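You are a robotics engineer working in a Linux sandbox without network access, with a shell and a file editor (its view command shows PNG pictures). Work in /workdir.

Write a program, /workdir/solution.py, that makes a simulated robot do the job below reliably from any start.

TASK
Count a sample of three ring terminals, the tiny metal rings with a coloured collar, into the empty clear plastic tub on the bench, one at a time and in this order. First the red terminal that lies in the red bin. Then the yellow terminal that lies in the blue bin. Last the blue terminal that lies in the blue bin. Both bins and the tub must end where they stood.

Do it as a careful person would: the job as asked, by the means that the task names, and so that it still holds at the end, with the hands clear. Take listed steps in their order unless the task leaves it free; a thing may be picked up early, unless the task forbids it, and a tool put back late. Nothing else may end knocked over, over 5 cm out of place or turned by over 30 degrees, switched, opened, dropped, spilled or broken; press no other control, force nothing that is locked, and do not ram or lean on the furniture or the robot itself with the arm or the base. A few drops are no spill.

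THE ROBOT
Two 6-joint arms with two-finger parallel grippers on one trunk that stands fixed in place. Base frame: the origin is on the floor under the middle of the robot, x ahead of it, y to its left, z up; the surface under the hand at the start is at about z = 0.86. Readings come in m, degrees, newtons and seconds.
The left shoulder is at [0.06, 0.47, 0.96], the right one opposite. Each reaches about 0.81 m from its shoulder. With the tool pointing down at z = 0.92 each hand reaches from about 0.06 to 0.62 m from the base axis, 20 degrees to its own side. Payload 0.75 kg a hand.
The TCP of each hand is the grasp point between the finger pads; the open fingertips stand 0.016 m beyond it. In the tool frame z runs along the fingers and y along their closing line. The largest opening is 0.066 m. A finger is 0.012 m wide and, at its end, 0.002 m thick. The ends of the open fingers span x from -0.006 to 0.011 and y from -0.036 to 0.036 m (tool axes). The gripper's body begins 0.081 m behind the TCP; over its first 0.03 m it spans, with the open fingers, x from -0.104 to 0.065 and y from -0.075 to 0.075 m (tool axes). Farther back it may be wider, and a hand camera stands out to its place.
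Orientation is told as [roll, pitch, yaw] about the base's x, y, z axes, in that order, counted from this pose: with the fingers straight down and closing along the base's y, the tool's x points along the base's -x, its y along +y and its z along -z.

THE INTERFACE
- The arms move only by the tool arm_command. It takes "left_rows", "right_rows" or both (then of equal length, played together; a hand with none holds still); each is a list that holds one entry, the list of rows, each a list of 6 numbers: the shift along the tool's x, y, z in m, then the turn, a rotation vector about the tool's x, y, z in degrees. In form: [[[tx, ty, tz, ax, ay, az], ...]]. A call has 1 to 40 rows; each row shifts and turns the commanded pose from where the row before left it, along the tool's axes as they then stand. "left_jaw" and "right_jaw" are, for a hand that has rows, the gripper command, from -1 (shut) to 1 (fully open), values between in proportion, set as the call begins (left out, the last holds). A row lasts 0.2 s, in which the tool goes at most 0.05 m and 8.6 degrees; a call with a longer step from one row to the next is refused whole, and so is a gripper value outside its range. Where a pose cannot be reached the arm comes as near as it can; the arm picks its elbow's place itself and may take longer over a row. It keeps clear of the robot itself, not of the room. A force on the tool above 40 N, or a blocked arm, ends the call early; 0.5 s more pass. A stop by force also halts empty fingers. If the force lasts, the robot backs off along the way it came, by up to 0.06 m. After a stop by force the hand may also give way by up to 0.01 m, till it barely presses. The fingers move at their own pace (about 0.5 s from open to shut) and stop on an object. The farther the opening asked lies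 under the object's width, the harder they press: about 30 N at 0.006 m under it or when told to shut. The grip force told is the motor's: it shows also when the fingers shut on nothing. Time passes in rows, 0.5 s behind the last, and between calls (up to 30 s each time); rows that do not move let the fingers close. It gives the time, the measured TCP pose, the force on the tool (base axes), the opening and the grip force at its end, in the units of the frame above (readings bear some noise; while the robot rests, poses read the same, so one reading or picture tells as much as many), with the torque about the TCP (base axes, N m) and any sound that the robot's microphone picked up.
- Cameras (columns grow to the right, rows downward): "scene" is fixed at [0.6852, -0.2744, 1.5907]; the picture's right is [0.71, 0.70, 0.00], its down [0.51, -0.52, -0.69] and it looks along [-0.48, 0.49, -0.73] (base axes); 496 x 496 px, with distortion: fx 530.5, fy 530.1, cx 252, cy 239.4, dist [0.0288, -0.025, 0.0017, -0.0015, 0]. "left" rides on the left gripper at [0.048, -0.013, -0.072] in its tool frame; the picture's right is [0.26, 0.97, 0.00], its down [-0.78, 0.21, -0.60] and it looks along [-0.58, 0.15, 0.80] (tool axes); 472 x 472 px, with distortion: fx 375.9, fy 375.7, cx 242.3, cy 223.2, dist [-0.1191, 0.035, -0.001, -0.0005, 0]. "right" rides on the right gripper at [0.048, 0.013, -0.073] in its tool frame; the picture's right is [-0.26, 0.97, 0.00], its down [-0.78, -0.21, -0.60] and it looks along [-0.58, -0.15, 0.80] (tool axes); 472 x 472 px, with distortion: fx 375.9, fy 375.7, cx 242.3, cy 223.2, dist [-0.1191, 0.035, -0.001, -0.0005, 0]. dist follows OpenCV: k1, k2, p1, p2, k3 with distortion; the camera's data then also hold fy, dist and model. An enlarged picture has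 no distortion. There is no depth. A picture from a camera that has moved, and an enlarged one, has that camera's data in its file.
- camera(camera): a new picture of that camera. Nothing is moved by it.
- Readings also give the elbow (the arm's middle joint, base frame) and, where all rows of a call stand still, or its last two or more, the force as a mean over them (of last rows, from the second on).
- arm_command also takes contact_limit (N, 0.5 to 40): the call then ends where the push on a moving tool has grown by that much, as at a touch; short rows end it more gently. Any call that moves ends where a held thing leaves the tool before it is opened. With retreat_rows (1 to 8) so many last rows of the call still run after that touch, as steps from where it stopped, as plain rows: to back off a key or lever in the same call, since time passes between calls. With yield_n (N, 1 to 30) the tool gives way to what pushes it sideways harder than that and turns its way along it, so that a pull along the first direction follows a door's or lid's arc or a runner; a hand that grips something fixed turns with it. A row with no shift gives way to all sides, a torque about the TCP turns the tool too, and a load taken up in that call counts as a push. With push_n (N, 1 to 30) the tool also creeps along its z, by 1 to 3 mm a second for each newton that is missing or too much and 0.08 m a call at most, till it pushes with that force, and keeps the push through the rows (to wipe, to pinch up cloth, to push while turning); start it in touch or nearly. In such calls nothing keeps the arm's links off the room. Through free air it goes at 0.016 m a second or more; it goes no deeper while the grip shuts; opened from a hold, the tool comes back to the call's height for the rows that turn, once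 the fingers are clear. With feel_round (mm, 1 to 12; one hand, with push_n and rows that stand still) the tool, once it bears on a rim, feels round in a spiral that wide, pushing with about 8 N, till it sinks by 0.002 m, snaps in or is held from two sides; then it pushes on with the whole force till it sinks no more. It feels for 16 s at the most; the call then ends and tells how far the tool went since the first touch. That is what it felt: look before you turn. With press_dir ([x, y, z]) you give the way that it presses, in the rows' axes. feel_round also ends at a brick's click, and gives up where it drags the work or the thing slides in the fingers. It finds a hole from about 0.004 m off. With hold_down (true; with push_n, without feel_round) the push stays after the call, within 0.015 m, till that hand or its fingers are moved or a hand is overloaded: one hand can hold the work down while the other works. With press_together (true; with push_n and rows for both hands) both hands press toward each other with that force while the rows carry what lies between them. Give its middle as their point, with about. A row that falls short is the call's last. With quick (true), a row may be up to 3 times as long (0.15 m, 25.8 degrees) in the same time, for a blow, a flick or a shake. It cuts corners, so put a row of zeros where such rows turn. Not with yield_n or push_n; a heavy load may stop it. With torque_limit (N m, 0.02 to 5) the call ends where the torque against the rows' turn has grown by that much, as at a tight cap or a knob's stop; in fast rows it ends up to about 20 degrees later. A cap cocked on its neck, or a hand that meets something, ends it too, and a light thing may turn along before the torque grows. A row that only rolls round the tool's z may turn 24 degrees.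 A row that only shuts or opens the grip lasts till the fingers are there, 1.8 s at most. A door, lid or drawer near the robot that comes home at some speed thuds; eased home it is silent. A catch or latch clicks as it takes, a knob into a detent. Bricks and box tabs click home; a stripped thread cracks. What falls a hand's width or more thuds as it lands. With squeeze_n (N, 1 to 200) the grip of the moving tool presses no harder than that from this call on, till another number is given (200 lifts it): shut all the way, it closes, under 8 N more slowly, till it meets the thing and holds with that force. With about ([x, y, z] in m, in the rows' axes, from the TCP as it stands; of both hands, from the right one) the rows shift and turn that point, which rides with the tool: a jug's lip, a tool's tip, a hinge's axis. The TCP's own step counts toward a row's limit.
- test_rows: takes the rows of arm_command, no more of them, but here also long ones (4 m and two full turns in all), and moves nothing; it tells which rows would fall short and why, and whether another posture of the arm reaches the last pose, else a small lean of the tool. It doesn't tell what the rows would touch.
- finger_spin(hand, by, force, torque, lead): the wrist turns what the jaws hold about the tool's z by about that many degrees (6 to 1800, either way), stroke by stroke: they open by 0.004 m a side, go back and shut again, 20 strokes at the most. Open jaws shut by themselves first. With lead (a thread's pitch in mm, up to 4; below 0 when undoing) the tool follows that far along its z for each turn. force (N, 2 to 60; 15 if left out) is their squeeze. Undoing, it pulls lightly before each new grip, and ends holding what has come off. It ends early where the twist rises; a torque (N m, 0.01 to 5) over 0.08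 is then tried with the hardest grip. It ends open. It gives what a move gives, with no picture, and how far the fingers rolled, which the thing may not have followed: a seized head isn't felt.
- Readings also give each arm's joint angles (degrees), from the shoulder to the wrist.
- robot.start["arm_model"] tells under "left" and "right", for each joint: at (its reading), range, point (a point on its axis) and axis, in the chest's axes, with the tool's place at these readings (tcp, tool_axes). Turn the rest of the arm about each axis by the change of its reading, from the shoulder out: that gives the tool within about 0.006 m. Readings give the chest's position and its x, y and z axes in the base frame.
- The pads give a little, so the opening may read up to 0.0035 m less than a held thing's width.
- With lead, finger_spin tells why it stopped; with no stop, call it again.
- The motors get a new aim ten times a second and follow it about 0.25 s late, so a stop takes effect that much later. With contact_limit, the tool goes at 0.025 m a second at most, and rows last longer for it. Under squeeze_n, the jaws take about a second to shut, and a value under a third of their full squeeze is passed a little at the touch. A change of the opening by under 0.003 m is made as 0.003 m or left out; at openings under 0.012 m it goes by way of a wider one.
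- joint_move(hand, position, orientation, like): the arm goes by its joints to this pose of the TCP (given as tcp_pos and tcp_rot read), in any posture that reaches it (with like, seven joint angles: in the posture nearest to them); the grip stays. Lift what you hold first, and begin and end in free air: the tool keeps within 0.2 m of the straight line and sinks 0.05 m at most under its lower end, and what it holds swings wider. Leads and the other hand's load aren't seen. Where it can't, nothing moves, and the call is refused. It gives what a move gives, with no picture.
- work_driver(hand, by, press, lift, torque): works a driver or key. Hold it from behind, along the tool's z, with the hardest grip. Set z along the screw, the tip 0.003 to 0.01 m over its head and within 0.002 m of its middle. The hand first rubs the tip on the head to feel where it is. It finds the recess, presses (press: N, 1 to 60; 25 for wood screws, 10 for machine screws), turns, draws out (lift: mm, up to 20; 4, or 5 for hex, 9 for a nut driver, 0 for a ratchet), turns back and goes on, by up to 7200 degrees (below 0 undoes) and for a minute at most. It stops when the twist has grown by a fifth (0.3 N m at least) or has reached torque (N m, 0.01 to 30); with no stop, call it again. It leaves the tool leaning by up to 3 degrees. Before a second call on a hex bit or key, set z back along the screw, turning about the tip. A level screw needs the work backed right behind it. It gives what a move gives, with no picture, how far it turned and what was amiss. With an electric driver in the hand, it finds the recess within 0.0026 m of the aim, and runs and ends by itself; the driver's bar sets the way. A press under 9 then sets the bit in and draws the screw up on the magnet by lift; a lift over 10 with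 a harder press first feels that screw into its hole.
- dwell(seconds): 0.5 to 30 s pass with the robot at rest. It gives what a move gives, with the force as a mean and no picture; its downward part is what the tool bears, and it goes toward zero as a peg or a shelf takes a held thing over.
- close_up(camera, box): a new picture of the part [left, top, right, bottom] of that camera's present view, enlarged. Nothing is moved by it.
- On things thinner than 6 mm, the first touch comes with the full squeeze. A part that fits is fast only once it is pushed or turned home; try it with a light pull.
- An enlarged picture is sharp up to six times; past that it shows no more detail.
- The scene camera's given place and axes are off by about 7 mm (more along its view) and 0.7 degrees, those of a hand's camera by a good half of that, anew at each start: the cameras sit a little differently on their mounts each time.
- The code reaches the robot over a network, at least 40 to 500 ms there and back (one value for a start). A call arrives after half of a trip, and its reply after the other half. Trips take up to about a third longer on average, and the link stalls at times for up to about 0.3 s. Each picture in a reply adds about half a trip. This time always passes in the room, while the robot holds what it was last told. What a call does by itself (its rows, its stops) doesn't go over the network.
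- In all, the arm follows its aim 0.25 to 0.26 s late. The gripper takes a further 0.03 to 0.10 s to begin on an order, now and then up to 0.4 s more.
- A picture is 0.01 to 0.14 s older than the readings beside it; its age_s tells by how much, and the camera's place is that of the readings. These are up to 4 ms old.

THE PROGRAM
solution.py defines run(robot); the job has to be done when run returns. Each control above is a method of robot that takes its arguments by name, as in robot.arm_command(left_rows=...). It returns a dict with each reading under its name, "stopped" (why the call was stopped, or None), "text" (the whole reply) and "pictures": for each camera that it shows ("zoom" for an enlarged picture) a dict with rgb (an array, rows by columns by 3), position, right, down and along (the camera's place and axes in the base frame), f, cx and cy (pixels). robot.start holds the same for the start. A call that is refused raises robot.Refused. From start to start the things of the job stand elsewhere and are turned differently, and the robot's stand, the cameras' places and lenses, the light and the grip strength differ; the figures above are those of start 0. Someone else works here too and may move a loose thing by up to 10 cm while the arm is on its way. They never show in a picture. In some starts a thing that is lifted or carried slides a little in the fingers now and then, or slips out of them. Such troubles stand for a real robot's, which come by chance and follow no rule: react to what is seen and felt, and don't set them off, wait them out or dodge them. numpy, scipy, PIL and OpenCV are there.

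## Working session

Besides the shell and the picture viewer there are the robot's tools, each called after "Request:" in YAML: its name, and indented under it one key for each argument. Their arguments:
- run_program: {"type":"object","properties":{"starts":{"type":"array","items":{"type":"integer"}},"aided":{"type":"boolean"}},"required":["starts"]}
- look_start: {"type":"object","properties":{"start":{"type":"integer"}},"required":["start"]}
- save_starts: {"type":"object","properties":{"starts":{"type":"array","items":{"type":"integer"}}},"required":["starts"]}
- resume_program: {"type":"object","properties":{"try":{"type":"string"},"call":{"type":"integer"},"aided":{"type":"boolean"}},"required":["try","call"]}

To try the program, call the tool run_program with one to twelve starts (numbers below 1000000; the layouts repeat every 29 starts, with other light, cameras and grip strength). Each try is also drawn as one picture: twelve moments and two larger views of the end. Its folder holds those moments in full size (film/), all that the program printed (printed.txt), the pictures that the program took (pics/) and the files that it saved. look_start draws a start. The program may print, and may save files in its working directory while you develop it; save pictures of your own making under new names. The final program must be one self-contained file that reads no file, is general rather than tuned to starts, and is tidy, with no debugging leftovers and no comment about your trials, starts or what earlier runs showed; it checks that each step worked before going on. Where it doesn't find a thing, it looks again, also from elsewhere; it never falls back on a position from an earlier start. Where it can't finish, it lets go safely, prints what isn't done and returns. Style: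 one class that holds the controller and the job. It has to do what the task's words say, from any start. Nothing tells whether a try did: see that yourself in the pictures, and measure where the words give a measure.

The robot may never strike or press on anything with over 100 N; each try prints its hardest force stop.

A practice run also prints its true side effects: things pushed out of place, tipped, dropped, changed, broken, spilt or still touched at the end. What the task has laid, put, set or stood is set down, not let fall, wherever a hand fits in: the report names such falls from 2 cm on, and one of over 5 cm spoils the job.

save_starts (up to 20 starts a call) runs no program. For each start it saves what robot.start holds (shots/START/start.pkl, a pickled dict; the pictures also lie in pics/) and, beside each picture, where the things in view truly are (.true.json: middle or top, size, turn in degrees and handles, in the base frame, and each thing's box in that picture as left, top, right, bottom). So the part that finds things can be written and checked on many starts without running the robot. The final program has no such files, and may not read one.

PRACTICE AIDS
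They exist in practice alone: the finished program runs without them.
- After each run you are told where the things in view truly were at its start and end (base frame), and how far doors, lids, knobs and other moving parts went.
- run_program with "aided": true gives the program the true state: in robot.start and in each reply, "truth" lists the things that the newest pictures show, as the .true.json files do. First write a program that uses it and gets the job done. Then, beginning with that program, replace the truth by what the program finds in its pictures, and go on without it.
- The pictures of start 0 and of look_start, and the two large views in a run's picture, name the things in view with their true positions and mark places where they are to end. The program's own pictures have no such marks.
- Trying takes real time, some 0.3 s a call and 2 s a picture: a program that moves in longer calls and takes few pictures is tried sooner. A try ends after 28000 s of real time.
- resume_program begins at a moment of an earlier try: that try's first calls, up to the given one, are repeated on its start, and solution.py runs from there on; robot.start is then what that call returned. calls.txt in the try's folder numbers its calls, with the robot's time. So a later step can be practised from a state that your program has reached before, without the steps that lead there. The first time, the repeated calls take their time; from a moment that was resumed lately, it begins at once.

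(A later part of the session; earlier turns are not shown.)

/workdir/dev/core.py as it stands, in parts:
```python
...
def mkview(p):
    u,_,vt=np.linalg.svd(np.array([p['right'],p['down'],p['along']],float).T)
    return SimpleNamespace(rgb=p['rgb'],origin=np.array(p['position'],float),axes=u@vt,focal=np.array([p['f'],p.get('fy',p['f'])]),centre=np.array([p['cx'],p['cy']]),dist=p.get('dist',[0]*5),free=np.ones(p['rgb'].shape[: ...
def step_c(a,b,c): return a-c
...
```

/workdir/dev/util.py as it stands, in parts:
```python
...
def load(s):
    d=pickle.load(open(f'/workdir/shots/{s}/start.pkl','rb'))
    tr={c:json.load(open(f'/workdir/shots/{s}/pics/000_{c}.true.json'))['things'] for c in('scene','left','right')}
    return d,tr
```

View /workdir/m.png

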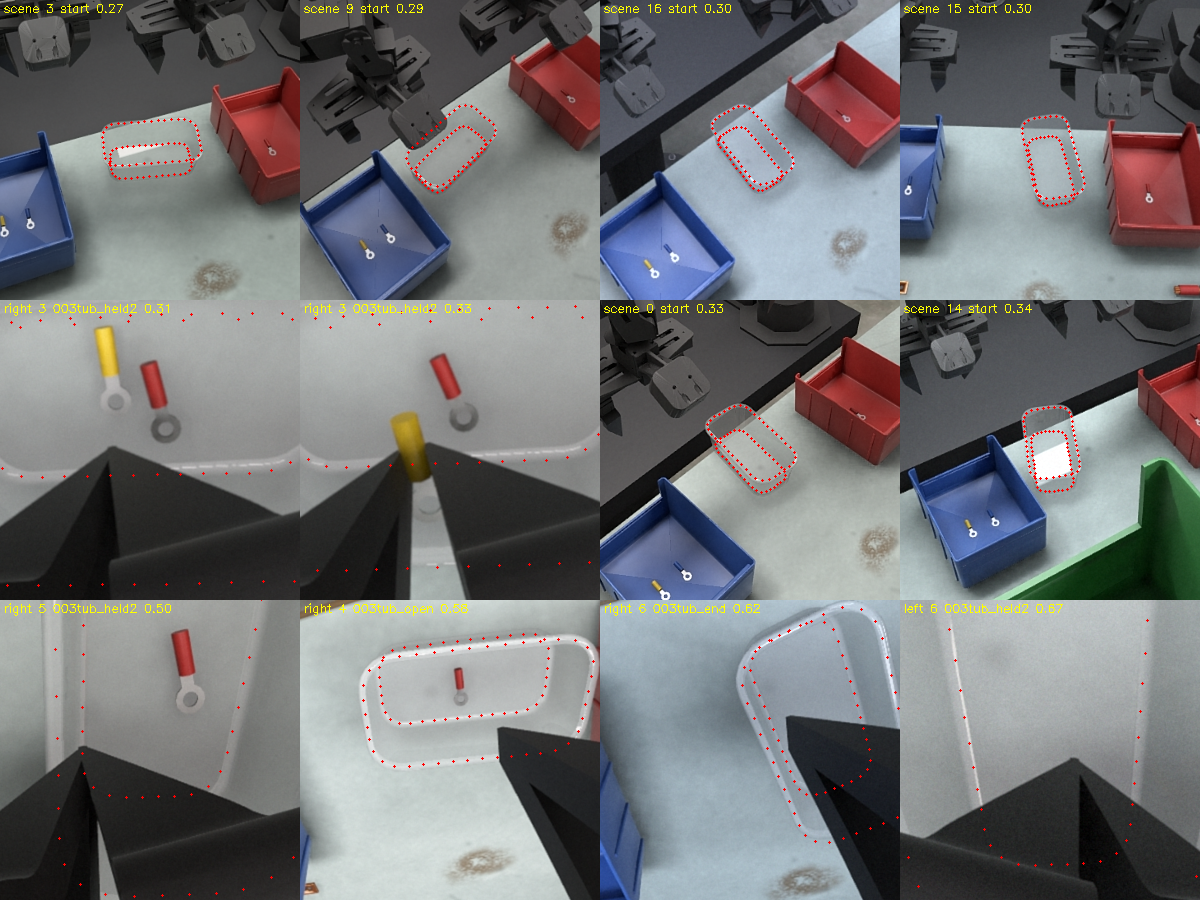

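```bash
cd /workdir/dev; cat > vision.py <<'E'
"""Counts a red, a yellow and a blue ring terminal from their bins into the clear tub.

Bins, tub and terminals are found by matching their outlines to the pictures. The same fits
tell how each hand truly stands, so the last centimetres of every approach are steered by sight.
Lengths are in metres and angles in radians, unless a name or a comment says otherwise.
"""
import itertools
from types import SimpleNamespace

import cv2
import numpy as np
from scipy.optimize import least_squares
from scipy.spatial.transform import Rotation

MM, DEG = 1e-3, np.pi / 180
UP = np.array([0.0, 0.0, 1.0])
BENCH_Z = 0.86
FLOOR = 4 * MM                              # floor of a bin or the tub, over the bench
TOOL_DOWN = np.diag([-1.0, 1.0, -1.0])
TIP = np.array([3.5, 0, 16]) * MM           # middle between the fingertips, tool frame
FULL_OPENING = 66 * MM

# Sections of one finger in the tool frame: z, x from, x to, y from, y to (beyond half the opening).
FINGER = np.array([[16, -1.3, 8.4, 0, 2.2], [-8, -10, 13.5, 2.4, 12.5], [-25, -17, 21, 4, 21],
                   [-40, -23, 27, 5.5, 26], [-52, -25, 30, 7, 27], [-74, -19, 20, 7, 27]]) * MM


# ---------------------------------------------------------------------------------- geometry

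def turn(vector):
    return cv2.Rodrigues(np.asarray(vector, float))[0]


def wrap(angle, period=2 * np.pi):
    return (angle + period / 2) % period - period / 2


def heading(angle):
    return np.array([np.cos(angle), np.sin(angle), 0.0])


def unit(vector):
    return vector / (np.linalg.norm(vector, axis=-1, keepdims=True) + 1e-12)


def chain(points):
    """The segments that join a run of points."""
    points = np.asarray(points, float)
    return np.stack([points[:-1], points[1:]], 1)


def line(start, end, pieces):
    return chain(np.linspace(start, end, pieces + 1))


def arc(centre, first, second, start, end, pieces):
    angle = np.linspace(start, end, pieces + 1)[:, None] * DEG
    return chain(centre + np.cos(angle) * first + np.sin(angle) * second)


def to_world(thing, points):
    return np.asarray(points) @ turn(thing.yaw * UP).T + thing.place


def to_local(thing, points):
    return (np.asarray(points) - thing.place) @ turn(thing.yaw * UP)


# ---------------------------------------------------------------------------------- pictures

def make_view(picture):
    left, _, right = np.linalg.svd(np.array([picture["right"], picture["down"], picture["along"]], float).T)
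    origin = np.array(picture["position"], float)
    return SimpleNamespace(
        rgb=cv2.GaussianBlur(picture["rgb"].astype(np.float32), (0, 0), 0.7),
        origin=origin, axes=left @ right, pivot=origin, dist=picture.get("dist", [0] * 5),
        focal=np.array([picture["f"], picture.get("fy", picture["f"])]),
        centre=np.array([picture["cx"], picture["cy"]]),
        free=np.ones(picture["rgb"].shape[:2], np.float32))


def project(view, points):
    seen = (points - view.origin) @ view.axes
    depth = np.maximum(seen[..., 2], 1e-3)
    x, y = seen[..., 0] / depth, seen[..., 1] / depth
    k1, k2, p1, p2, k3 = view.dist
    r2 = np.minimum(x * x + y * y, 1.2)
    gain = 1 + r2 * (k1 + r2 * (k2 + r2 * k3))
    u = x * gain + 2 * p1 * x * y + p2 * (r2 + 2 * x * x)
    v = y * gain + 2 * p2 * x * y + p1 * (r2 + 2 * y * y)
    return np.clip(np.stack([u, v], -1) * view.focal + view.centre, -1e4, 1e4)


def pixels_per_metre(view, points):
    return view.focal[0] / np.maximum((points - view.origin) @ view.axes[:, 2], 0.02)


def at_height(view, point, z):
    """Where the line of sight through a point meets the level z."""
    ray = point - view.origin
    return view.origin + ray * (z - view.origin[2]) / min(ray[2], -1e-3)


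def sample(image, pixels):
    flat = pixels.reshape(len(pixels), -1, 2).astype(np.float32)
    values = cv2.remap(image, flat, None, cv2.INTER_LINEAR, borderMode=cv2.BORDER_CONSTANT)
    return values.reshape(pixels.shape[:-1] + image.shape[2:])


def blank(view, points):
    """Marks the part of a view that lies behind these points as hidden."""
    hull = cv2.convexHull(project(view, points).astype(np.int32))
    cv2.fillConvexPoly(view.free, hull, 0)
    cv2.polylines(view.free, [hull], True, 0, 4)


def tint(rgb, colour):
    """How strongly a pixel is of a colour: near 0 for grey, towards 1 for the pure colour."""
    red, green, blue = np.moveaxis(rgb, -1, 0)
    high, low = {"red": (red, np.maximum(green, 2 * green - blue)),
                 "yellow": (np.minimum(red, green), blue), "blue": (blue, red)}[colour]
    return (high - low) / (high + low + 30)


def step(before, _, after):
    return after - before


def edge(before, _, after):
    return np.sqrt(np.square(after - before).sum(-1))


def ridge(before, middle, after):
    return middle - np.maximum(before, after)


def belief(contrast, shape):
    contrast = np.maximum(contrast, 0)
    return np.square(contrast / (contrast + shape.faint))


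# ---------------------------------------------------------------------------------- shapes
# An outline is a list of segments in the thing's own frame, as seen from an eye in that frame.

def bin_outline(eye):
    """The silhouette of a bin whose low wall lies towards -x."""
    signs = ((-1, -1), (1, -1), (1, 1), (-1, 1))
    corners = np.array([[sx * x, sy * y, z] for x, y, z in ((92.4, 73.9, 90), (89.9, 70.2, 0)) for sx, sy in signs]
                       + [[-94, -60, 50.5], [-94, 60, 50.5]]) * MM
    rays = corners[:8] - eye
    shadow = rays[:, :2] / np.maximum(-rays[:, 2:], 5 * MM)
    hull = cv2.convexHull(shadow.astype(np.float32), returnPoints=False)[:, 0]
    sides = [{(3, 0): (9, 8)}.get(side, side) for side in zip(hull, np.roll(hull, -1))]
    return np.concatenate([chain(np.linspace(corners[a], corners[b], 19)[1:-1])[::1 if abs(a - b) != 4 else 3]
                           for a, b in sides])


def tub_outline(_):
    """The bright lines along the rim and round the floor."""
    parts = []
    for long, short, radius, z in np.array([[78, 42.1, 21.5, 60], [67.5, 32, 17, 7.5]]) * MM:
        for k, (sx, sy) in enumerate(((1, 1), (-1, 1), (-1, -1), (1, -1))):
            centre = np.array([sx * (long - radius), sy * (short - radius), z])
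            parts.append(arc(centre, radius * heading(0), radius * heading(90 * DEG), 90 * k, 90 * k + 90, 4))
            start = parts[-1][-1, 1]
            parts.append(line(start, start * ([-1, 1, 1], [1, -1, 1])[k % 2], (10, 4)[k % 2]))
    return np.concatenate(parts)


def terminal_outline(eye, S=np.array([3.15, 3.2, 8.1, 18.7, 5.9, 3.0, 2.4, 0.8])):
    """Collar, neck and ring; the origin lies under the collar's middle and the ring towards +x."""
    radius, height, half, ring, outer, inner, neck, plate = S * MM
    along, across, middle = heading(0), heading(90 * DEG), height * UP
    away = unit((middle - eye) * [0, 1, 1])
    side = np.cross(along, away)
    parts = []
    for sign in (1, -1):
        flank, end = middle + sign * radius * side, middle + sign * half * along
        parts.append(line(flank - 0.85 * half * along, flank + 0.85 * half * along, 7))
        parts.append(arc(end, radius * side, radius * away * np.sign(sign * (eye - end)[0]), 35, 145, 3))
        parts.append(line([half + 2 * MM, sign * neck, plate], [ring - outer, sign * neck, plate], 2))
    hole = ring * along + plate * UP
    parts.append(arc(hole, outer * along, outer * across, -145, 145, 14))
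    parts.append(arc(hole, inner * along, inner * across, 0, 360, 10))
    return np.concatenate(parts)


def fingertip_outline(opening):
    """The silhouette of both fingers' ends as the hand's own camera sees it, tool frame."""
    finger = np.concatenate([line([13.3, 12.4, -8], [8.8, 3, 14], 8), line([7, 0, 16], [0.2, 0, 16], 3),
                             line([-1.9, 0.2, 14], [-9.85, 2.4, -8], 8)]) * MM + [0, opening / 2, 0]
    return np.concatenate([finger[:, ::-1], finger * [1, -1, 1]])


def bin_shape(colour):
    return SimpleNamespace(
        outline=bin_outline, image=lambda rgb: tint(rgb, colour), contrast=step, faint=0.1, probe=1 * MM,
        cell=3 * MM, slack=2, radius=0.125, yaws=np.arange(0, 360, 6) * DEG, chance=0.15, apart=0.02,
        reaches=np.array([14, 9, 5, 3]) * MM, accept=0.3, least=24)


BINS = {colour: bin_shape(colour) for colour in ("red", "blue")}
TUB = SimpleNamespace(
    outline=tub_outline, image=lambda rgb: np.log(rgb.mean(-1) + 20), contrast=ridge, faint=0.02, probe=3 * MM,
    cell=1.5 * MM, slack=2, radius=0.09, yaws=np.arange(0, 180, 5) * DEG, chance=0.2, apart=0.008,
    reaches=np.array([8, 5, 3, 2]) * MM, accept=0.22, least=24)
TERMINAL = SimpleNamespace(
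    outline=terminal_outline, image=lambda rgb: np.log(rgb + 25), contrast=edge, faint=0.12, probe=0.4 * MM,
    cell=0.5 * MM, slack=1, radius=0.027, yaws=np.arange(0, 360, 7.5) * DEG, chance=0.2, apart=0.008,
    reaches=np.array([1.8, 1.2, 0.8, 0.6]) * MM, accept=0.3, least=24)
FINGERTIPS = SimpleNamespace(image=lambda rgb: np.log(rgb.max(-1) + 30), contrast=step, faint=0.2, probe=0)


# ---------------------------------------------------------------------------------- matching

def normals(ends):
    return unit((ends[..., 1, :] - ends[..., 0, :])[..., ::-1] * [1, -1])


def match(view, image, shape, ends, scale, reach):
    """For each projected segment, the best line of contrast within reach on either side of it."""
    middle, normal = ends.mean(1), normals(ends)
    steps = np.linspace(-1, 1, 2 * int(np.clip(2 * reach * scale.max(), 4, 20)) + 1)
    offsets = (np.maximum(reach * scale, 1.2)[:, None] * steps)
    spots = (middle[:, None, None] + offsets[..., None, None] * normal[:, None, None]
             + np.array([[-0.33], [0], [0.33]]) * (ends[:, 1] - ends[:, 0])[:, None, None])
    probe = (np.maximum(shape.probe * scale, 1.3)[:, None] * normal)[:, None, None]
    free = np.minimum(sample(view.free, spots - probe), sample(view.free, spots + probe)).min(2) > 0.9
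    contrast = shape.contrast(*(sample(image, spots + k * probe).mean(2) for k in (-1, 0, 1)))
    before, here, after = contrast[:, :-2], contrast[:, 1:-1], contrast[:, 2:]
    weights = belief(here, shape) * ((here >= before) & (here >= after) & free[:, :-2] & free[:, 2:])
    best = np.arange(len(ends)), (weights * np.exp(-2 * steps[1:-1] ** 2)).argmax(1)
    vertex = 0.5 * (after - before)[best] / np.maximum((2 * here - before - after)[best], 1e-6)
    shift = offsets[:, 1:-1][best] + np.clip(vertex, -0.5, 0.5) * (offsets[:, 1] - offsets[:, 0])
    return SimpleNamespace(points=middle + shift[:, None] * normal, normal=normal, weight=weights[best],
                           visible=free[:, len(steps) // 2], width=offsets[:, -1])


def align(view, image, shape, draw, scale, start, prior, spread, reaches):
    """Adjusts the parameters of draw, which gives projected segments, till they lie on the picture's lines."""
    values = np.array(start, float)
    for reach in reaches:
        found = match(view, image, shape, draw(values), scale, reach)
        gain = np.sqrt(found.weight) * 4 / found.width

        def misfit(trial):
            gaps = ((draw(trial).mean(1) - found.points) * found.normal).sum(1) * gain
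            return np.r_[np.sign(gaps) * np.sqrt(np.log1p(gaps ** 2)), (trial - prior) / spread]

        values = least_squares(misfit, values, method="lm", x_scale=spread, xtol=1e-4, ftol=1e-4, max_nfev=60).x
    return values, match(view, image, shape, draw(values), scale, reaches[-1])


def fit(view, image, shape, place, yaw, z_spread, tilt_spread):
    """Refines a thing's pose, together with the tilt by which the view's own pose is off."""
    def posed(values):
        world = outline @ turn(values[3] * UP).T + values[:3]
        return (world - view.pivot) @ turn([*values[4:], 0]) + view.pivot

    start = np.r_[place, yaw, 0, 0]
    outline = shape.outline((view.origin - place) @ turn(yaw * UP))
    spread = np.array([0.03, 0.03, z_spread, 0.3, tilt_spread, tilt_spread])
    values, found = align(view, image, shape, lambda trial: project(view, posed(trial)),
                          pixels_per_metre(view, posed(start).mean(1)), start, start, spread, shape.reaches)
    seen = int(found.visible.sum())
    surprise = np.square((values - start) / spread)[[2, 4, 5]].sum()
    total = (found.weight * found.visible).sum()
    return SimpleNamespace(place=values[:3], yaw=wrap(values[3]), tilt=np.r_[values[4:], 0], seen=seen,
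                           quality=total / max(seen, 1), score=total - shape.chance * seen - 0.5 * surprise)


def search(view, image, shape, centre, span, count):
    """The most likely places and yaws of a thing standing at centre's height, within span of it."""
    margin, half = int(shape.radius / shape.cell) + 1, np.ceil(np.ones(2) * span / shape.cell / 2).astype(int) * 2
    xs, ys = (centre[k] + shape.cell * np.arange(-half[k] - margin, half[k] + margin + 1) for k in (0, 1))
    grid = np.stack([*np.meshgrid(xs, ys), np.full((len(ys), len(xs)), centre[2])], -1).astype(np.float32)
    cell_pixels = shape.cell * pixels_per_metre(view, centre)
    smooth = cv2.GaussianBlur(image, (0, 0), max(0.4 * cell_pixels, 0.1))
    probe = max(shape.probe / shape.cell, 1.3 / cell_pixels, 1)
    disc = cv2.getStructuringElement(cv2.MORPH_ELLIPSE, (2 * shape.slack + 1,) * 2)
    levels, maps = {}, {}

    def shifted(plane, by):
        return cv2.warpAffine(plane, np.c_[np.eye(2), -by], plane.shape[1::-1])

    def evidence(level, sector):
        if level not in levels:
            pixels = project(view, grid + level * 3 * MM * UP)
            free = cv2.erode(sample(view.free, pixels), np.ones((2 * int(probe) + 3,) * 2))
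            levels[level] = sample(smooth, pixels), (free > 0.9).astype(np.float32)
        if (level, sector) not in maps:
            plane, free = levels[level]
            along = heading(sector * 22.5 * DEG)[:2]
            across = along[::-1] * [1, -1]
            plane = (plane + shifted(plane, probe * along) + shifted(plane, -probe * along)) / 3
            sides, ends = ((shifted(plane, -probe * way), plane, shifted(plane, probe * way)) for way in (across, along))
            contrast = shape.contrast(*sides) - np.maximum(shape.contrast(*ends), 0)
            maps[level, sector] = (cv2.dilate(belief(contrast, shape) * free, disc) - shape.chance) * free
        return maps[level, sector]

    scores = np.zeros((len(shape.yaws), half[1] + 1, half[0] + 1), np.float32)
    for total, yaw in zip(scores, shape.yaws):
        for start, end in shape.outline((view.origin - centre) @ turn(yaw * UP)) @ turn(yaw * UP).T:
            if abs(end[2] - start[2]) > np.hypot(*(end - start)[:2]):
                continue
            sector = round(np.arctan2(*(end - start)[1::-1]) / (22.5 * DEG)) % (16 if shape.contrast is step else 8)
            column, row = np.round((start + end)[:2] / 2 / shape.cell).astype(int) + margin
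            total += evidence(round((start[2] + end[2]) / (6 * MM)), sector)[
                row:row + 2 * half[1] + 1:2, column:column + 2 * half[0] + 1:2]
    best, peaks = scores.max(0), []
    while len(peaks) < count and best.max() > 0:
        row, column = np.unravel_index(best.argmax(), best.shape)
        peaks.append((grid[margin + 2 * row, margin + 2 * column].astype(float), shape.yaws[scores[:, row, column].argmax()]))
        cv2.circle(best, (int(column), int(row)), round(shape.apart / shape.cell / 2), 0, -1)
    return peaks


def detect(view, shape, centre, span, count, z_spread, tilt_spread):
    """Accepted fits of a shape within span of centre, the best first."""
    image = shape.image(view.rgb)
    fits = [fit(view, image, shape, place, yaw, z_spread, tilt_spread)
            for place, yaw in search(view, image, shape, np.asarray(centre, float), span, count)]
    return sorted((f for f in fits if f.quality > shape.accept and f.seen >= shape.least), key=lambda f: -f.score)
E
cat > tv.py <<'E'
import pickle,time,sys
from vision import *
np.set_printoptions(precision=1,suppress=True,linewidth=200)
D=pickle.load(open('ds.pkl','rb'))
def prep(v):
    v=SimpleNamespace(**vars(v)); v.raw=v.rgb; v.rgb=cv2.GaussianBlur(v.rgb.astype(np.float32),(0,0),0.7); v.free=v.free.astype(np.float32); return v
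def err(f,t,off=0,per=2*np.pi): return np.r_[(f.place[:2]-t['centre'][:2])*1e3,(f.place[2]-0.86)*1e3,wrap(f.yaw-(t['yaw']+off)*DEG,per)/DEG,f.tilt[:2]/DEG]
E
cat > t_tub.py <<'E'
from tv import *
for s,tag,cam,v,tr in D:
    if not((tag=='start' and cam=='scene') or tag.endswith(('tub_open','tub_end','tub_held'))): continue
    if tag.startswith('003') and s in(4,8) and cam=='right' and 'open' not in tag: continue
    t=[t for t in tr if 'tub' in t['name']]
    if not t: continue
    t=t[0]; v=prep(v); t0=time.time()
    if cam=='scene': F=detect(v,TUB,[0.35,0.03,0.86],[0.22,0.4],6,0.012,0.7*DEG)
    else: F=detect(v,TUB,[*t['centre'][:2],0.86],0.13,6,0.004,3*DEG)
    if not F: print(s,tag,cam,'NONE'); continue
    f=F[0]
    if cam=='scene': f.place=at_height(v,f.place@np.eye(3) if 0 else (f.place-v.pivot)@turn(f.tilt)+v.pivot,0.86)
    o=[g for g in F if np.linalg.norm(g.place-F[0].place)>0.03 and cam!='scene']
    print(s,tag[3:],cam[0],err(f,t,0,np.pi),'q%.2f n%d s%.0f'%(f.quality,f.seen,f.score),'alt %.0f'%o[0].score if o else '','%.1fs'%(time.time()-t0) if s==0 else '')
E
python3 t_tub.py | paste - - | cut -c1-190
```

```text
0 rt s [18.3 -0.4  0.   0.1  1.3 -0.3] q0.30 n88 s6  0.5s	1 rt s [-12.8  11.1  -0.    0.5   1.   -0.6] q0.35 n88 s11  
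1 tub_open l [ 1.2  4.4  3.8  0.8  2.  -2.7] q0.60 n88 s35 alt 9 	1 tub_held l [-6.2  1.   1.4  1.6  2.  -0.6] q0.64 n40 s17 alt 12 
1 tub_open r [ 1.   4.2 -0.4  1.   0.3 -1.7] q0.59 n88 s35 alt 8 	1 tub_held r [-2.8  1.8 -2.4  1.1  0.2 -0.2] q0.63 n35 s15 alt 8 
1 tub_held r [-4.   1.8 -2.3  1.2  0.1  0.1] q0.63 n33 s14  	1 tub_end r [ 0.7  3.7 -0.5  0.9  0.1 -1.7] q0.61 n88 s36 alt 8 
2 rt s [-5.1 -1.   0.  -0.3  0.8  2.2] q0.38 n88 s10  	2 tub_open l [-1.5 -5.3 -1.1  1.6  2.  -1.3] q0.54 n75 s25 alt 6 
2 tub_held l [-2.9 -4.9 -3.6  2.2  2.4 -0.7] q0.66 n42 s19 alt 7 	2 tub_open r [-1.2  6.6  1.8  4.  -1.1 -2.7] q0.55 n78 s27 alt 2 
2 tub_held r [-3.2  0.5  0.2  2.4 -1.5 -2.4] q0.72 n52 s27 alt 8 	2 tub_held r [-2.2  0.4 -0.1  3.4 -1.2 -2.5] q0.70 n55 s27 alt 8 
2 tub_end r [-2.5  4.7  1.1  4.1 -1.4 -3. ] q0.52 n77 s24  	3 rt s [-4.2 12.7  0.  -0.7  0.2  1. ] q0.27 n88 s5  
3 tub_open l [ -1.3 -12.1  -4.8  -5.3   0.2   1.2] q0.56 n78 s28 alt 6 	3 tub_held l [-0.4 -4.8 -6.4 -5.2 -0.6  1.6] q0.54 n45 s14 alt 4 
3 tub_open r [-0.9  8.5 -1.9  3.2  0.2 -0.2] q0.57 n82 s30 alt 6 	3 tub_held r [-1.9  2.6 -3.9  3.4 -0.1  0.3] q0.72 n45 s23 alt 9 
3 tub_held r [-1.7  2.6 -4.3  3.5 -0.   0.4] q0.70 n47 s23 alt 10 	3 tub_end r [-1.3  9.5 -2.   3.2  0.4 -0.3] q0.56 n75 s27 alt 7 
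4 rt s [-1.7 -5.2  0.  -0.3  0.9 -0.1] q0.34 n88 s11  	4 tub_open l [-0.9  0.6 -1.2 -1.4 -0.  -2.2] q0.57 n83 s30 alt -3 
4 tub_held l [-0.8  1.5 -2.3 -0.6 -0.2 -2.3] q0.66 n48 s21 alt 6 	4 tub_open r [-2.8  5.3  1.8  1.1 -1.7 -4.3] q0.57 n79 s28 alt 6 
5 rt s [ 2.   2.9 -0.   0.2  0.4  0.9] q0.38 n88 s15  	5 tub_open l [-10.1  -5.3   2.2  -0.2   3.6  -2.1] q0.55 n81 s27 alt 10 
5 tub_held l [-12.4  -3.9   1.8   0.5   4.7  -0.2] q0.70 n31 s14 alt 7 	5 tub_open r [ 4.1  1.7 -4.  -0.5  2.2  3.8] q0.51 n86 s25 alt 6 
5 tub_held r [10.7 -0.5 -0.4  2.5  2.2  1.4] q0.61 n30 s12 alt 10 	5 tub_held r [11.4 -2.1 -0.5  2.8  1.9  1.3] q0.60 n28 s11 alt 10 
5 tub_end r [ 7.7  4.3 -1.2  1.   2.3  3.8] q0.61 n83 s33 alt 7 	6 rt s [-2.2 -3.   0.   0.2 -0.1  0.2] q0.33 n88 s11  
6 tub_open l [ 5.8  3.7 -2.9 -0.3 -2.2 -1. ] q0.62 n88 s36 alt 8 	6 tub_held l [-1.8 88.5 -0.6 -1.  -6.   0.2] q0.60 n29 s10 alt 8 
6 tub_open r [-8.1  2.4  2.5 -1.  -1.4  1.9] q0.62 n51 s21 alt 9 	6 tub_held r [10.6 17.   1.2 -0.7  3.6  0.1] q0.49 n29 s8 alt 4 
6 tub_held r [12.5 16.2  2.1 -0.9  1.9 -0.1] q0.57 n26 s9  	6 tub_end r [-10.2   1.3  -0.6  -1.5  -0.8   2.6] q0.58 n53 s20 alt 12 
7 rt s [ 3.   7.   0.   0.2 -0.3  0.4] q0.42 n88 s18  	7 tub_open l [ 2.6  4.9  2.9 -0.4  1.3 -4. ] q0.62 n88 s35 alt 11 
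7 tub_held l [-4.9  5.7  0.9  0.4  2.3 -2.4] q0.69 n33 s16 alt 9 	7 tub_open r [-1.3 15.1  1.   2.4 -0.7  0.2] q0.62 n85 s35 alt 9 
7 tub_held r [29.7  4.6 -2.3  2.2 -1.1  1.1] q0.67 n26 s12 alt 12 	7 tub_held r [15.   7.3 -2.9  2.1 -1.2  0.5] q0.67 n25 s11  
7 tub_end r [-1.8 13.7 -0.2  2.3 -0.8  0.4] q0.61 n84 s35 alt 7 	8 rt s [7.  5.1 0.  0.6 0.8 0.5] q0.35 n88 s12  
8 tub_open l [ 6.5  3.9 -1.4 -1.3 -1.7  0.8] q0.54 n83 s28 alt 2 	8 tub_held l [ 4.8  4.2 -3.5 -1.3 -2.5  0.7] q0.58 n38 s14  
8 tub_open r [-2.3 14.6  0.6  2.2 -0.2  0.1] q0.66 n68 s31 alt 13 	9 rt s [-3.1  0.1  0.   0.4  0.7  0.4] q0.28 n88 s6  
10 rt s [-8.  -6.9  0.   0.3  1.1  0.3] q0.36 n88 s13  	11 rt s [  2.1 -10.2   0.    0.4   1.8  -0.1] q0.39 n88 s13  
12 rt s [ 8.9 -3.1  0.   1.  -0.4  0.7] q0.38 n88 s15  	13 rt s [ 3.4 -4.9  0.  -0.4  0.3  0.5] q0.39 n88 s16  
14 rt s [-20.5   8.    0.    0.2  -0.    0.2] q0.32 n88 s10  	15 rt s [-7.6 -5.   0.   0.2  0.2 -0.5] q0.30 n88 s9  
16 rt s [ 5.6 -7.5  0.  -0.2  1.3 -0.2] q0.31 n88 s8  	17 rt s [ 9.9  0.7  0.  -0.1 -0.3  0.6] q0.38 n88 s15  
18 rt s [ 6.9 -2.8  0.   0.7  1.1  1.2] q0.40 n88 s14  	19 rt s [ 6.1  4.6  0.  -1.   1.1  0.3] q0.29 n88 s6  
```

```bash
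cd /workdir; ls; ls dev; cat dev/vision.py
```

```text
dev
m.png
m_left.png
m_right.png
m_scene.png
pics
runs
shots
solution.py
start0
summ.py
a1.py
a2.py
a3.py
a4.py
a5.py
a6.py
base.py
cal_bin.py
cal_f2.py
cal_finger.py
cal_tub.py
core.py
ds.pkl
ds.py
p1.py
p2.py
p3.py
p4.py
p5.py
t_tub.py
tv.py
util.py
vision.py
"""Counts a red, a yellow and a blue ring terminal from their bins into the clear tub.

Bins, tub and terminals are found by matching their outlines to the pictures. The same fits
tell how each hand truly stands, so the last centimetres of every approach are steered by sight.
Lengths are in metres and angles in radians, unless a name or a comment says otherwise.
"""
import itertools
from types import SimpleNamespace

import cv2
import numpy as np
from scipy.optimize import least_squares
from scipy.spatial.transform import Rotation

MM, DEG = 1e-3, np.pi / 180
UP = np.array([0.0, 0.0, 1.0])
BENCH_Z = 0.86
FLOOR = 4 * MM                              # floor of a bin or the tub, over the bench
TOOL_DOWN = np.diag([-1.0, 1.0, -1.0])
TIP = np.array([3.5, 0, 16]) * MM           # middle between the fingertips, tool frame
FULL_OPENING = 66 * MM

# Sections of one finger in the tool frame: z, x from, x to, y from, y to (beyond half the opening).
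FINGER = np.array([[16, -1.3, 8.4, 0, 2.2], [-8, -10, 13.5, 2.4, 12.5], [-25, -17, 21, 4, 21],
                   [-40, -23, 27, 5.5, 26], [-52, -25, 30, 7, 27], [-74, -19, 20, 7, 27]]) * MM


# ---------------------------------------------------------------------------------- geometry

def turn(vector):
    return cv2.Rodrigues(np.asarray(vector, float))[0]


def wrap(angle, period=2 * np.pi):
    return (angle + period / 2) % period - period / 2


def heading(angle):
    return np.array([np.cos(angle), np.sin(angle), 0.0])


def unit(vector):
    return vector / (np.linalg.norm(vector, axis=-1, keepdims=True) + 1e-12)


def chain(points):
    """The segments that join a run of points."""
    points = np.asarray(points, float)
    return np.stack([points[:-1], points[1:]], 1)


def line(start, end, pieces):
    return chain(np.linspace(start, end, pieces + 1))


def arc(centre, first, second, start, end, pieces):
    angle = np.linspace(start, end, pieces + 1)[:, None] * DEG
    return chain(centre + np.cos(angle) * first + np.sin(angle) * second)


def to_world(thing, points):
    return np.asarray(points) @ turn(thing.yaw * UP).T + thing.place


def to_local(thing, points):
    return (np.asarray(points) - thing.place) @ turn(thing.yaw * UP)


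# ---------------------------------------------------------------------------------- pictures

def make_view(picture):
    left, _, right = np.linalg.svd(np.array([picture["right"], picture["down"], picture["along"]], float).T)
    origin = np.array(picture["position"], float)
    return SimpleNamespace(
        rgb=cv2.GaussianBlur(picture["rgb"].astype(np.float32), (0, 0), 0.7),
        origin=origin, axes=left @ right, pivot=origin, dist=picture.get("dist", [0] * 5),
        focal=np.array([picture["f"], picture.get("fy", picture["f"])]),
        centre=np.array([picture["cx"], picture["cy"]]),
        free=np.ones(picture["rgb"].shape[:2], np.float32))


def project(view, points):
    seen = (points - view.origin) @ view.axes
    depth = np.maximum(seen[..., 2], 1e-3)
    x, y = seen[..., 0] / depth, seen[..., 1] / depth
    k1, k2, p1, p2, k3 = view.dist
    r2 = np.minimum(x * x + y * y, 1.2)
    gain = 1 + r2 * (k1 + r2 * (k2 + r2 * k3))
    u = x * gain + 2 * p1 * x * y + p2 * (r2 + 2 * x * x)
    v = y * gain + 2 * p2 * x * y + p1 * (r2 + 2 * y * y)
    return np.clip(np.stack([u, v], -1) * view.focal + view.centre, -1e4, 1e4)


def pixels_per_metre(view, points):
    return view.focal[0] / np.maximum((points - view.origin) @ view.axes[:, 2], 0.02)


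def at_height(view, point, z):
    """Where the line of sight through a point meets the level z."""
    ray = point - view.origin
    return view.origin + ray * (z - view.origin[2]) / min(ray[2], -1e-3)


def sample(image, pixels):
    flat = pixels.reshape(len(pixels), -1, 2).astype(np.float32)
    values = cv2.remap(image, flat, None, cv2.INTER_LINEAR, borderMode=cv2.BORDER_CONSTANT)
    return values.reshape(pixels.shape[:-1] + image.shape[2:])


def blank(view, points):
    """Marks the part of a view that lies behind these points as hidden."""
    hull = cv2.convexHull(project(view, points).astype(np.int32))
    cv2.fillConvexPoly(view.free, hull, 0)
    cv2.polylines(view.free, [hull], True, 0, 4)


def tint(rgb, colour):
    """How strongly a pixel is of a colour: near 0 for grey, towards 1 for the pure colour."""
    red, green, blue = np.moveaxis(rgb, -1, 0)
    high, low = {"red": (red, np.maximum(green, 2 * green - blue)),
                 "yellow": (np.minimum(red, green), blue), "blue": (blue, red)}[colour]
    return (high - low) / (high + low + 30)


def step(before, _, after):
    return after - before


def edge(before, _, after):
    return np.sqrt(np.square(after - before).sum(-1))


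def ridge(before, middle, after):
    return middle - np.maximum(before, after)


def belief(contrast, shape):
    contrast = np.maximum(contrast, 0)
    return np.square(contrast / (contrast + shape.faint))


# ---------------------------------------------------------------------------------- shapes
# An outline is a list of segments in the thing's own frame, as seen from an eye in that frame.

def bin_outline(eye):
    """The silhouette of a bin whose low wall lies towards -x."""
    signs = ((-1, -1), (1, -1), (1, 1), (-1, 1))
    corners = np.array([[sx * x, sy * y, z] for x, y, z in ((92.4, 73.9, 90), (89.9, 70.2, 0)) for sx, sy in signs]
                       + [[-94, -60, 50.5], [-94, 60, 50.5]]) * MM
    rays = corners[:8] - eye
    shadow = rays[:, :2] / np.maximum(-rays[:, 2:], 5 * MM)
    hull = cv2.convexHull(shadow.astype(np.float32), returnPoints=False)[:, 0]
    sides = [{(3, 0): (9, 8)}.get(side, side) for side in zip(hull, np.roll(hull, -1))]
    return np.concatenate([chain(np.linspace(corners[a], corners[b], 19)[1:-1])[::1 if abs(a - b) != 4 else 3]
                           for a, b in sides])


def tub_outline(_):
    """The bright lines along the rim and round the floor."""
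    parts = []
    for long, short, radius, z in np.array([[78, 42.1, 21.5, 60], [67.5, 32, 17, 7.5]]) * MM:
        for k, (sx, sy) in enumerate(((1, 1), (-1, 1), (-1, -1), (1, -1))):
            centre = np.array([sx * (long - radius), sy * (short - radius), z])
            parts.append(arc(centre, radius * heading(0), radius * heading(90 * DEG), 90 * k, 90 * k + 90, 4))
            start = parts[-1][-1, 1]
            parts.append(line(start, start * ([-1, 1, 1], [1, -1, 1])[k % 2], (10, 4)[k % 2]))
    return np.concatenate(parts)


def terminal_outline(eye, S=np.array([3.15, 3.2, 8.1, 18.7, 5.9, 3.0, 2.4, 0.8])):
    """Collar, neck and ring; the origin lies under the collar's middle and the ring towards +x."""
    radius, height, half, ring, outer, inner, neck, plate = S * MM
    along, across, middle = heading(0), heading(90 * DEG), height * UP
    away = unit((middle - eye) * [0, 1, 1])
    side = np.cross(along, away)
    parts = []
    for sign in (1, -1):
        flank, end = middle + sign * radius * side, middle + sign * half * along
        parts.append(line(flank - 0.85 * half * along, flank + 0.85 * half * along, 7))
        parts.append(arc(end, radius * side, radius * away * np.sign(sign * (eye - end)[0]), 35, 145, 3))
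        parts.append(line([half + 2 * MM, sign * neck, plate], [ring - outer, sign * neck, plate], 2))
    hole = ring * along + plate * UP
    parts.append(arc(hole, outer * along, outer * across, -145, 145, 14))
    parts.append(arc(hole, inner * along, inner * across, 0, 360, 10))
    return np.concatenate(parts)


def fingertip_outline(opening):
    """The silhouette of both fingers' ends as the hand's own camera sees it, tool frame."""
    finger = np.concatenate([line([13.3, 12.4, -8], [8.8, 3, 14], 8), line([7, 0, 16], [0.2, 0, 16], 3),
                             line([-1.9, 0.2, 14], [-9.85, 2.4, -8], 8)]) * MM + [0, opening / 2, 0]
    return np.concatenate([finger[:, ::-1], finger * [1, -1, 1]])


def bin_shape(colour):
    return SimpleNamespace(
        outline=bin_outline, image=lambda rgb: tint(rgb, colour), contrast=step, faint=0.1, probe=1 * MM,
        cell=3 * MM, slack=2, radius=0.125, yaws=np.arange(0, 360, 6) * DEG, chance=0.15, apart=0.02,
        reaches=np.array([14, 9, 5, 3]) * MM, accept=0.3, least=24)


BINS = {colour: bin_shape(colour) for colour in ("red", "blue")}
TUB = SimpleNamespace(
    outline=tub_outline, image=lambda rgb: np.log(rgb.mean(-1) + 20), contrast=ridge, faint=0.02, probe=3 * MM,
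    cell=1.5 * MM, slack=2, radius=0.09, yaws=np.arange(0, 180, 5) * DEG, chance=0.2, apart=0.008,
    reaches=np.array([8, 5, 3, 2]) * MM, accept=0.22, least=24)
TERMINAL = SimpleNamespace(
    outline=terminal_outline, image=lambda rgb: np.log(rgb + 25), contrast=edge, faint=0.12, probe=0.4 * MM,
    cell=0.5 * MM, slack=1, radius=0.027, yaws=np.arange(0, 360, 7.5) * DEG, chance=0.2, apart=0.008,
    reaches=np.array([1.8, 1.2, 0.8, 0.6]) * MM, accept=0.3, least=24)
FINGERTIPS = SimpleNamespace(image=lambda rgb: np.log(rgb.max(-1) + 30), contrast=step, faint=0.2, probe=0)


# ---------------------------------------------------------------------------------- matching

def normals(ends):
    return unit((ends[..., 1, :] - ends[..., 0, :])[..., ::-1] * [1, -1])


def match(view, image, shape, ends, scale, reach):
    """For each projected segment, the best line of contrast within reach on either side of it."""
    middle, normal = ends.mean(1), normals(ends)
    steps = np.linspace(-1, 1, 2 * int(np.clip(2 * reach * scale.max(), 4, 20)) + 1)
    offsets = (np.maximum(reach * scale, 1.2)[:, None] * steps)
    spots = (middle[:, None, None] + offsets[..., None, None] * normal[:, None, None]
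             + np.array([[-0.33], [0], [0.33]]) * (ends[:, 1] - ends[:, 0])[:, None, None])
    probe = (np.maximum(shape.probe * scale, 1.3)[:, None] * normal)[:, None, None]
    free = np.minimum(sample(view.free, spots - probe), sample(view.free, spots + probe)).min(2) > 0.9
    contrast = shape.contrast(*(sample(image, spots + k * probe).mean(2) for k in (-1, 0, 1)))
    before, here, after = contrast[:, :-2], contrast[:, 1:-1], contrast[:, 2:]
    weights = belief(here, shape) * ((here >= before) & (here >= after) & free[:, :-2] & free[:, 2:])
    best = np.arange(len(ends)), (weights * np.exp(-2 * steps[1:-1] ** 2)).argmax(1)
    vertex = 0.5 * (after - before)[best] / np.maximum((2 * here - before - after)[best], 1e-6)
    shift = offsets[:, 1:-1][best] + np.clip(vertex, -0.5, 0.5) * (offsets[:, 1] - offsets[:, 0])
    return SimpleNamespace(points=middle + shift[:, None] * normal, normal=normal, weight=weights[best],
                           visible=free[:, len(steps) // 2], width=offsets[:, -1])


def align(view, image, shape, draw, scale, start, prior, spread, reaches):
    """Adjusts the parameters of draw, which gives projected segments, till they lie on the picture's lines."""
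    values = np.array(start, float)
    for reach in reaches:
        found = match(view, image, shape, draw(values), scale, reach)
        gain = np.sqrt(found.weight) * 4 / found.width

        def misfit(trial):
            gaps = ((draw(trial).mean(1) - found.points) * found.normal).sum(1) * gain
            return np.r_[np.sign(gaps) * np.sqrt(np.log1p(gaps ** 2)), (trial - prior) / spread]

        values = least_squares(misfit, values, method="lm", x_scale=spread, xtol=1e-4, ftol=1e-4, max_nfev=60).x
    return values, match(view, image, shape, draw(values), scale, reaches[-1])


def fit(view, image, shape, place, yaw, z_spread, tilt_spread):
    """Refines a thing's pose, together with the tilt by which the view's own pose is off."""
    def posed(values):
        world = outline @ turn(values[3] * UP).T + values[:3]
        return (world - view.pivot) @ turn([*values[4:], 0]) + view.pivot

    start = np.r_[place, yaw, 0, 0]
    outline = shape.outline((view.origin - place) @ turn(yaw * UP))
    spread = np.array([0.03, 0.03, z_spread, 0.3, tilt_spread, tilt_spread])
    values, found = align(view, image, shape, lambda trial: project(view, posed(trial)),
                          pixels_per_metre(view, posed(start).mean(1)), start, start, spread, shape.reaches)
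    seen = int(found.visible.sum())
    surprise = np.square((values - start) / spread)[[2, 4, 5]].sum()
    total = (found.weight * found.visible).sum()
    return SimpleNamespace(place=values[:3], yaw=wrap(values[3]), tilt=np.r_[values[4:], 0], seen=seen,
                           quality=total / max(seen, 1), score=total - shape.chance * seen - 0.5 * surprise)


def search(view, image, shape, centre, span, count):
    """The most likely places and yaws of a thing standing at centre's height, within span of it."""
    margin, half = int(shape.radius / shape.cell) + 1, np.ceil(np.ones(2) * span / shape.cell / 2).astype(int) * 2
    xs, ys = (centre[k] + shape.cell * np.arange(-half[k] - margin, half[k] + margin + 1) for k in (0, 1))
    grid = np.stack([*np.meshgrid(xs, ys), np.full((len(ys), len(xs)), centre[2])], -1).astype(np.float32)
    cell_pixels = shape.cell * pixels_per_metre(view, centre)
    smooth = cv2.GaussianBlur(image, (0, 0), max(0.4 * cell_pixels, 0.1))
    probe = max(shape.probe / shape.cell, 1.3 / cell_pixels, 1)
    disc = cv2.getStructuringElement(cv2.MORPH_ELLIPSE, (2 * shape.slack + 1,) * 2)
    levels, maps = {}, {}

    def shifted(plane, by):
        return cv2.warpAffine(plane, np.c_[np.eye(2), -by], plane.shape[1::-1])

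    def evidence(level, sector):
        if level not in levels:
            pixels = project(view, grid + level * 3 * MM * UP)
            free = cv2.erode(sample(view.free, pixels), np.ones((2 * int(probe) + 3,) * 2))
            levels[level] = sample(smooth, pixels), (free > 0.9).astype(np.float32)
        if (level, sector) not in maps:
            plane, free = levels[level]
            along = heading(sector * 22.5 * DEG)[:2]
            across = along[::-1] * [1, -1]
            plane = (plane + shifted(plane, probe * along) + shifted(plane, -probe * along)) / 3
            sides, ends = ((shifted(plane, -probe * way), plane, shifted(plane, probe * way)) for way in (across, along))
            contrast = shape.contrast(*sides) - np.maximum(shape.contrast(*ends), 0)
            maps[level, sector] = (cv2.dilate(belief(contrast, shape) * free, disc) - shape.chance) * free
        return maps[level, sector]

    scores = np.zeros((len(shape.yaws), half[1] + 1, half[0] + 1), np.float32)
    for total, yaw in zip(scores, shape.yaws):
        for start, end in shape.outline((view.origin - centre) @ turn(yaw * UP)) @ turn(yaw * UP).T:
            if abs(end[2] - start[2]) > np.hypot(*(end - start)[:2]):
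                continue
            sector = round(np.arctan2(*(end - start)[1::-1]) / (22.5 * DEG)) % (16 if shape.contrast is step else 8)
            column, row = np.round((start + end)[:2] / 2 / shape.cell).astype(int) + margin
            total += evidence(round((start[2] + end[2]) / (6 * MM)), sector)[
                row:row + 2 * half[1] + 1:2, column:column + 2 * half[0] + 1:2]
    best, peaks = scores.max(0), []
    while len(peaks) < count and best.max() > 0:
        row, column = np.unravel_index(best.argmax(), best.shape)
        peaks.append((grid[margin + 2 * row, margin + 2 * column].astype(float), shape.yaws[scores[:, row, column].argmax()]))
        cv2.circle(best, (int(column), int(row)), round(shape.apart / shape.cell / 2), 0, -1)
    return peaks


def detect(view, shape, centre, span, count, z_spread, tilt_spread):
    """Accepted fits of a shape within span of centre, the best first."""
    image = shape.image(view.rgb)
    fits = [fit(view, image, shape, place, yaw, z_spread, tilt_spread)
            for place, yaw in search(view, image, shape, np.asarray(centre, float), span, count)]
    return sorted((f for f in fits if f.quality > shape.accept and f.seen >= shape.least), key=lambda f: -f.score)
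```

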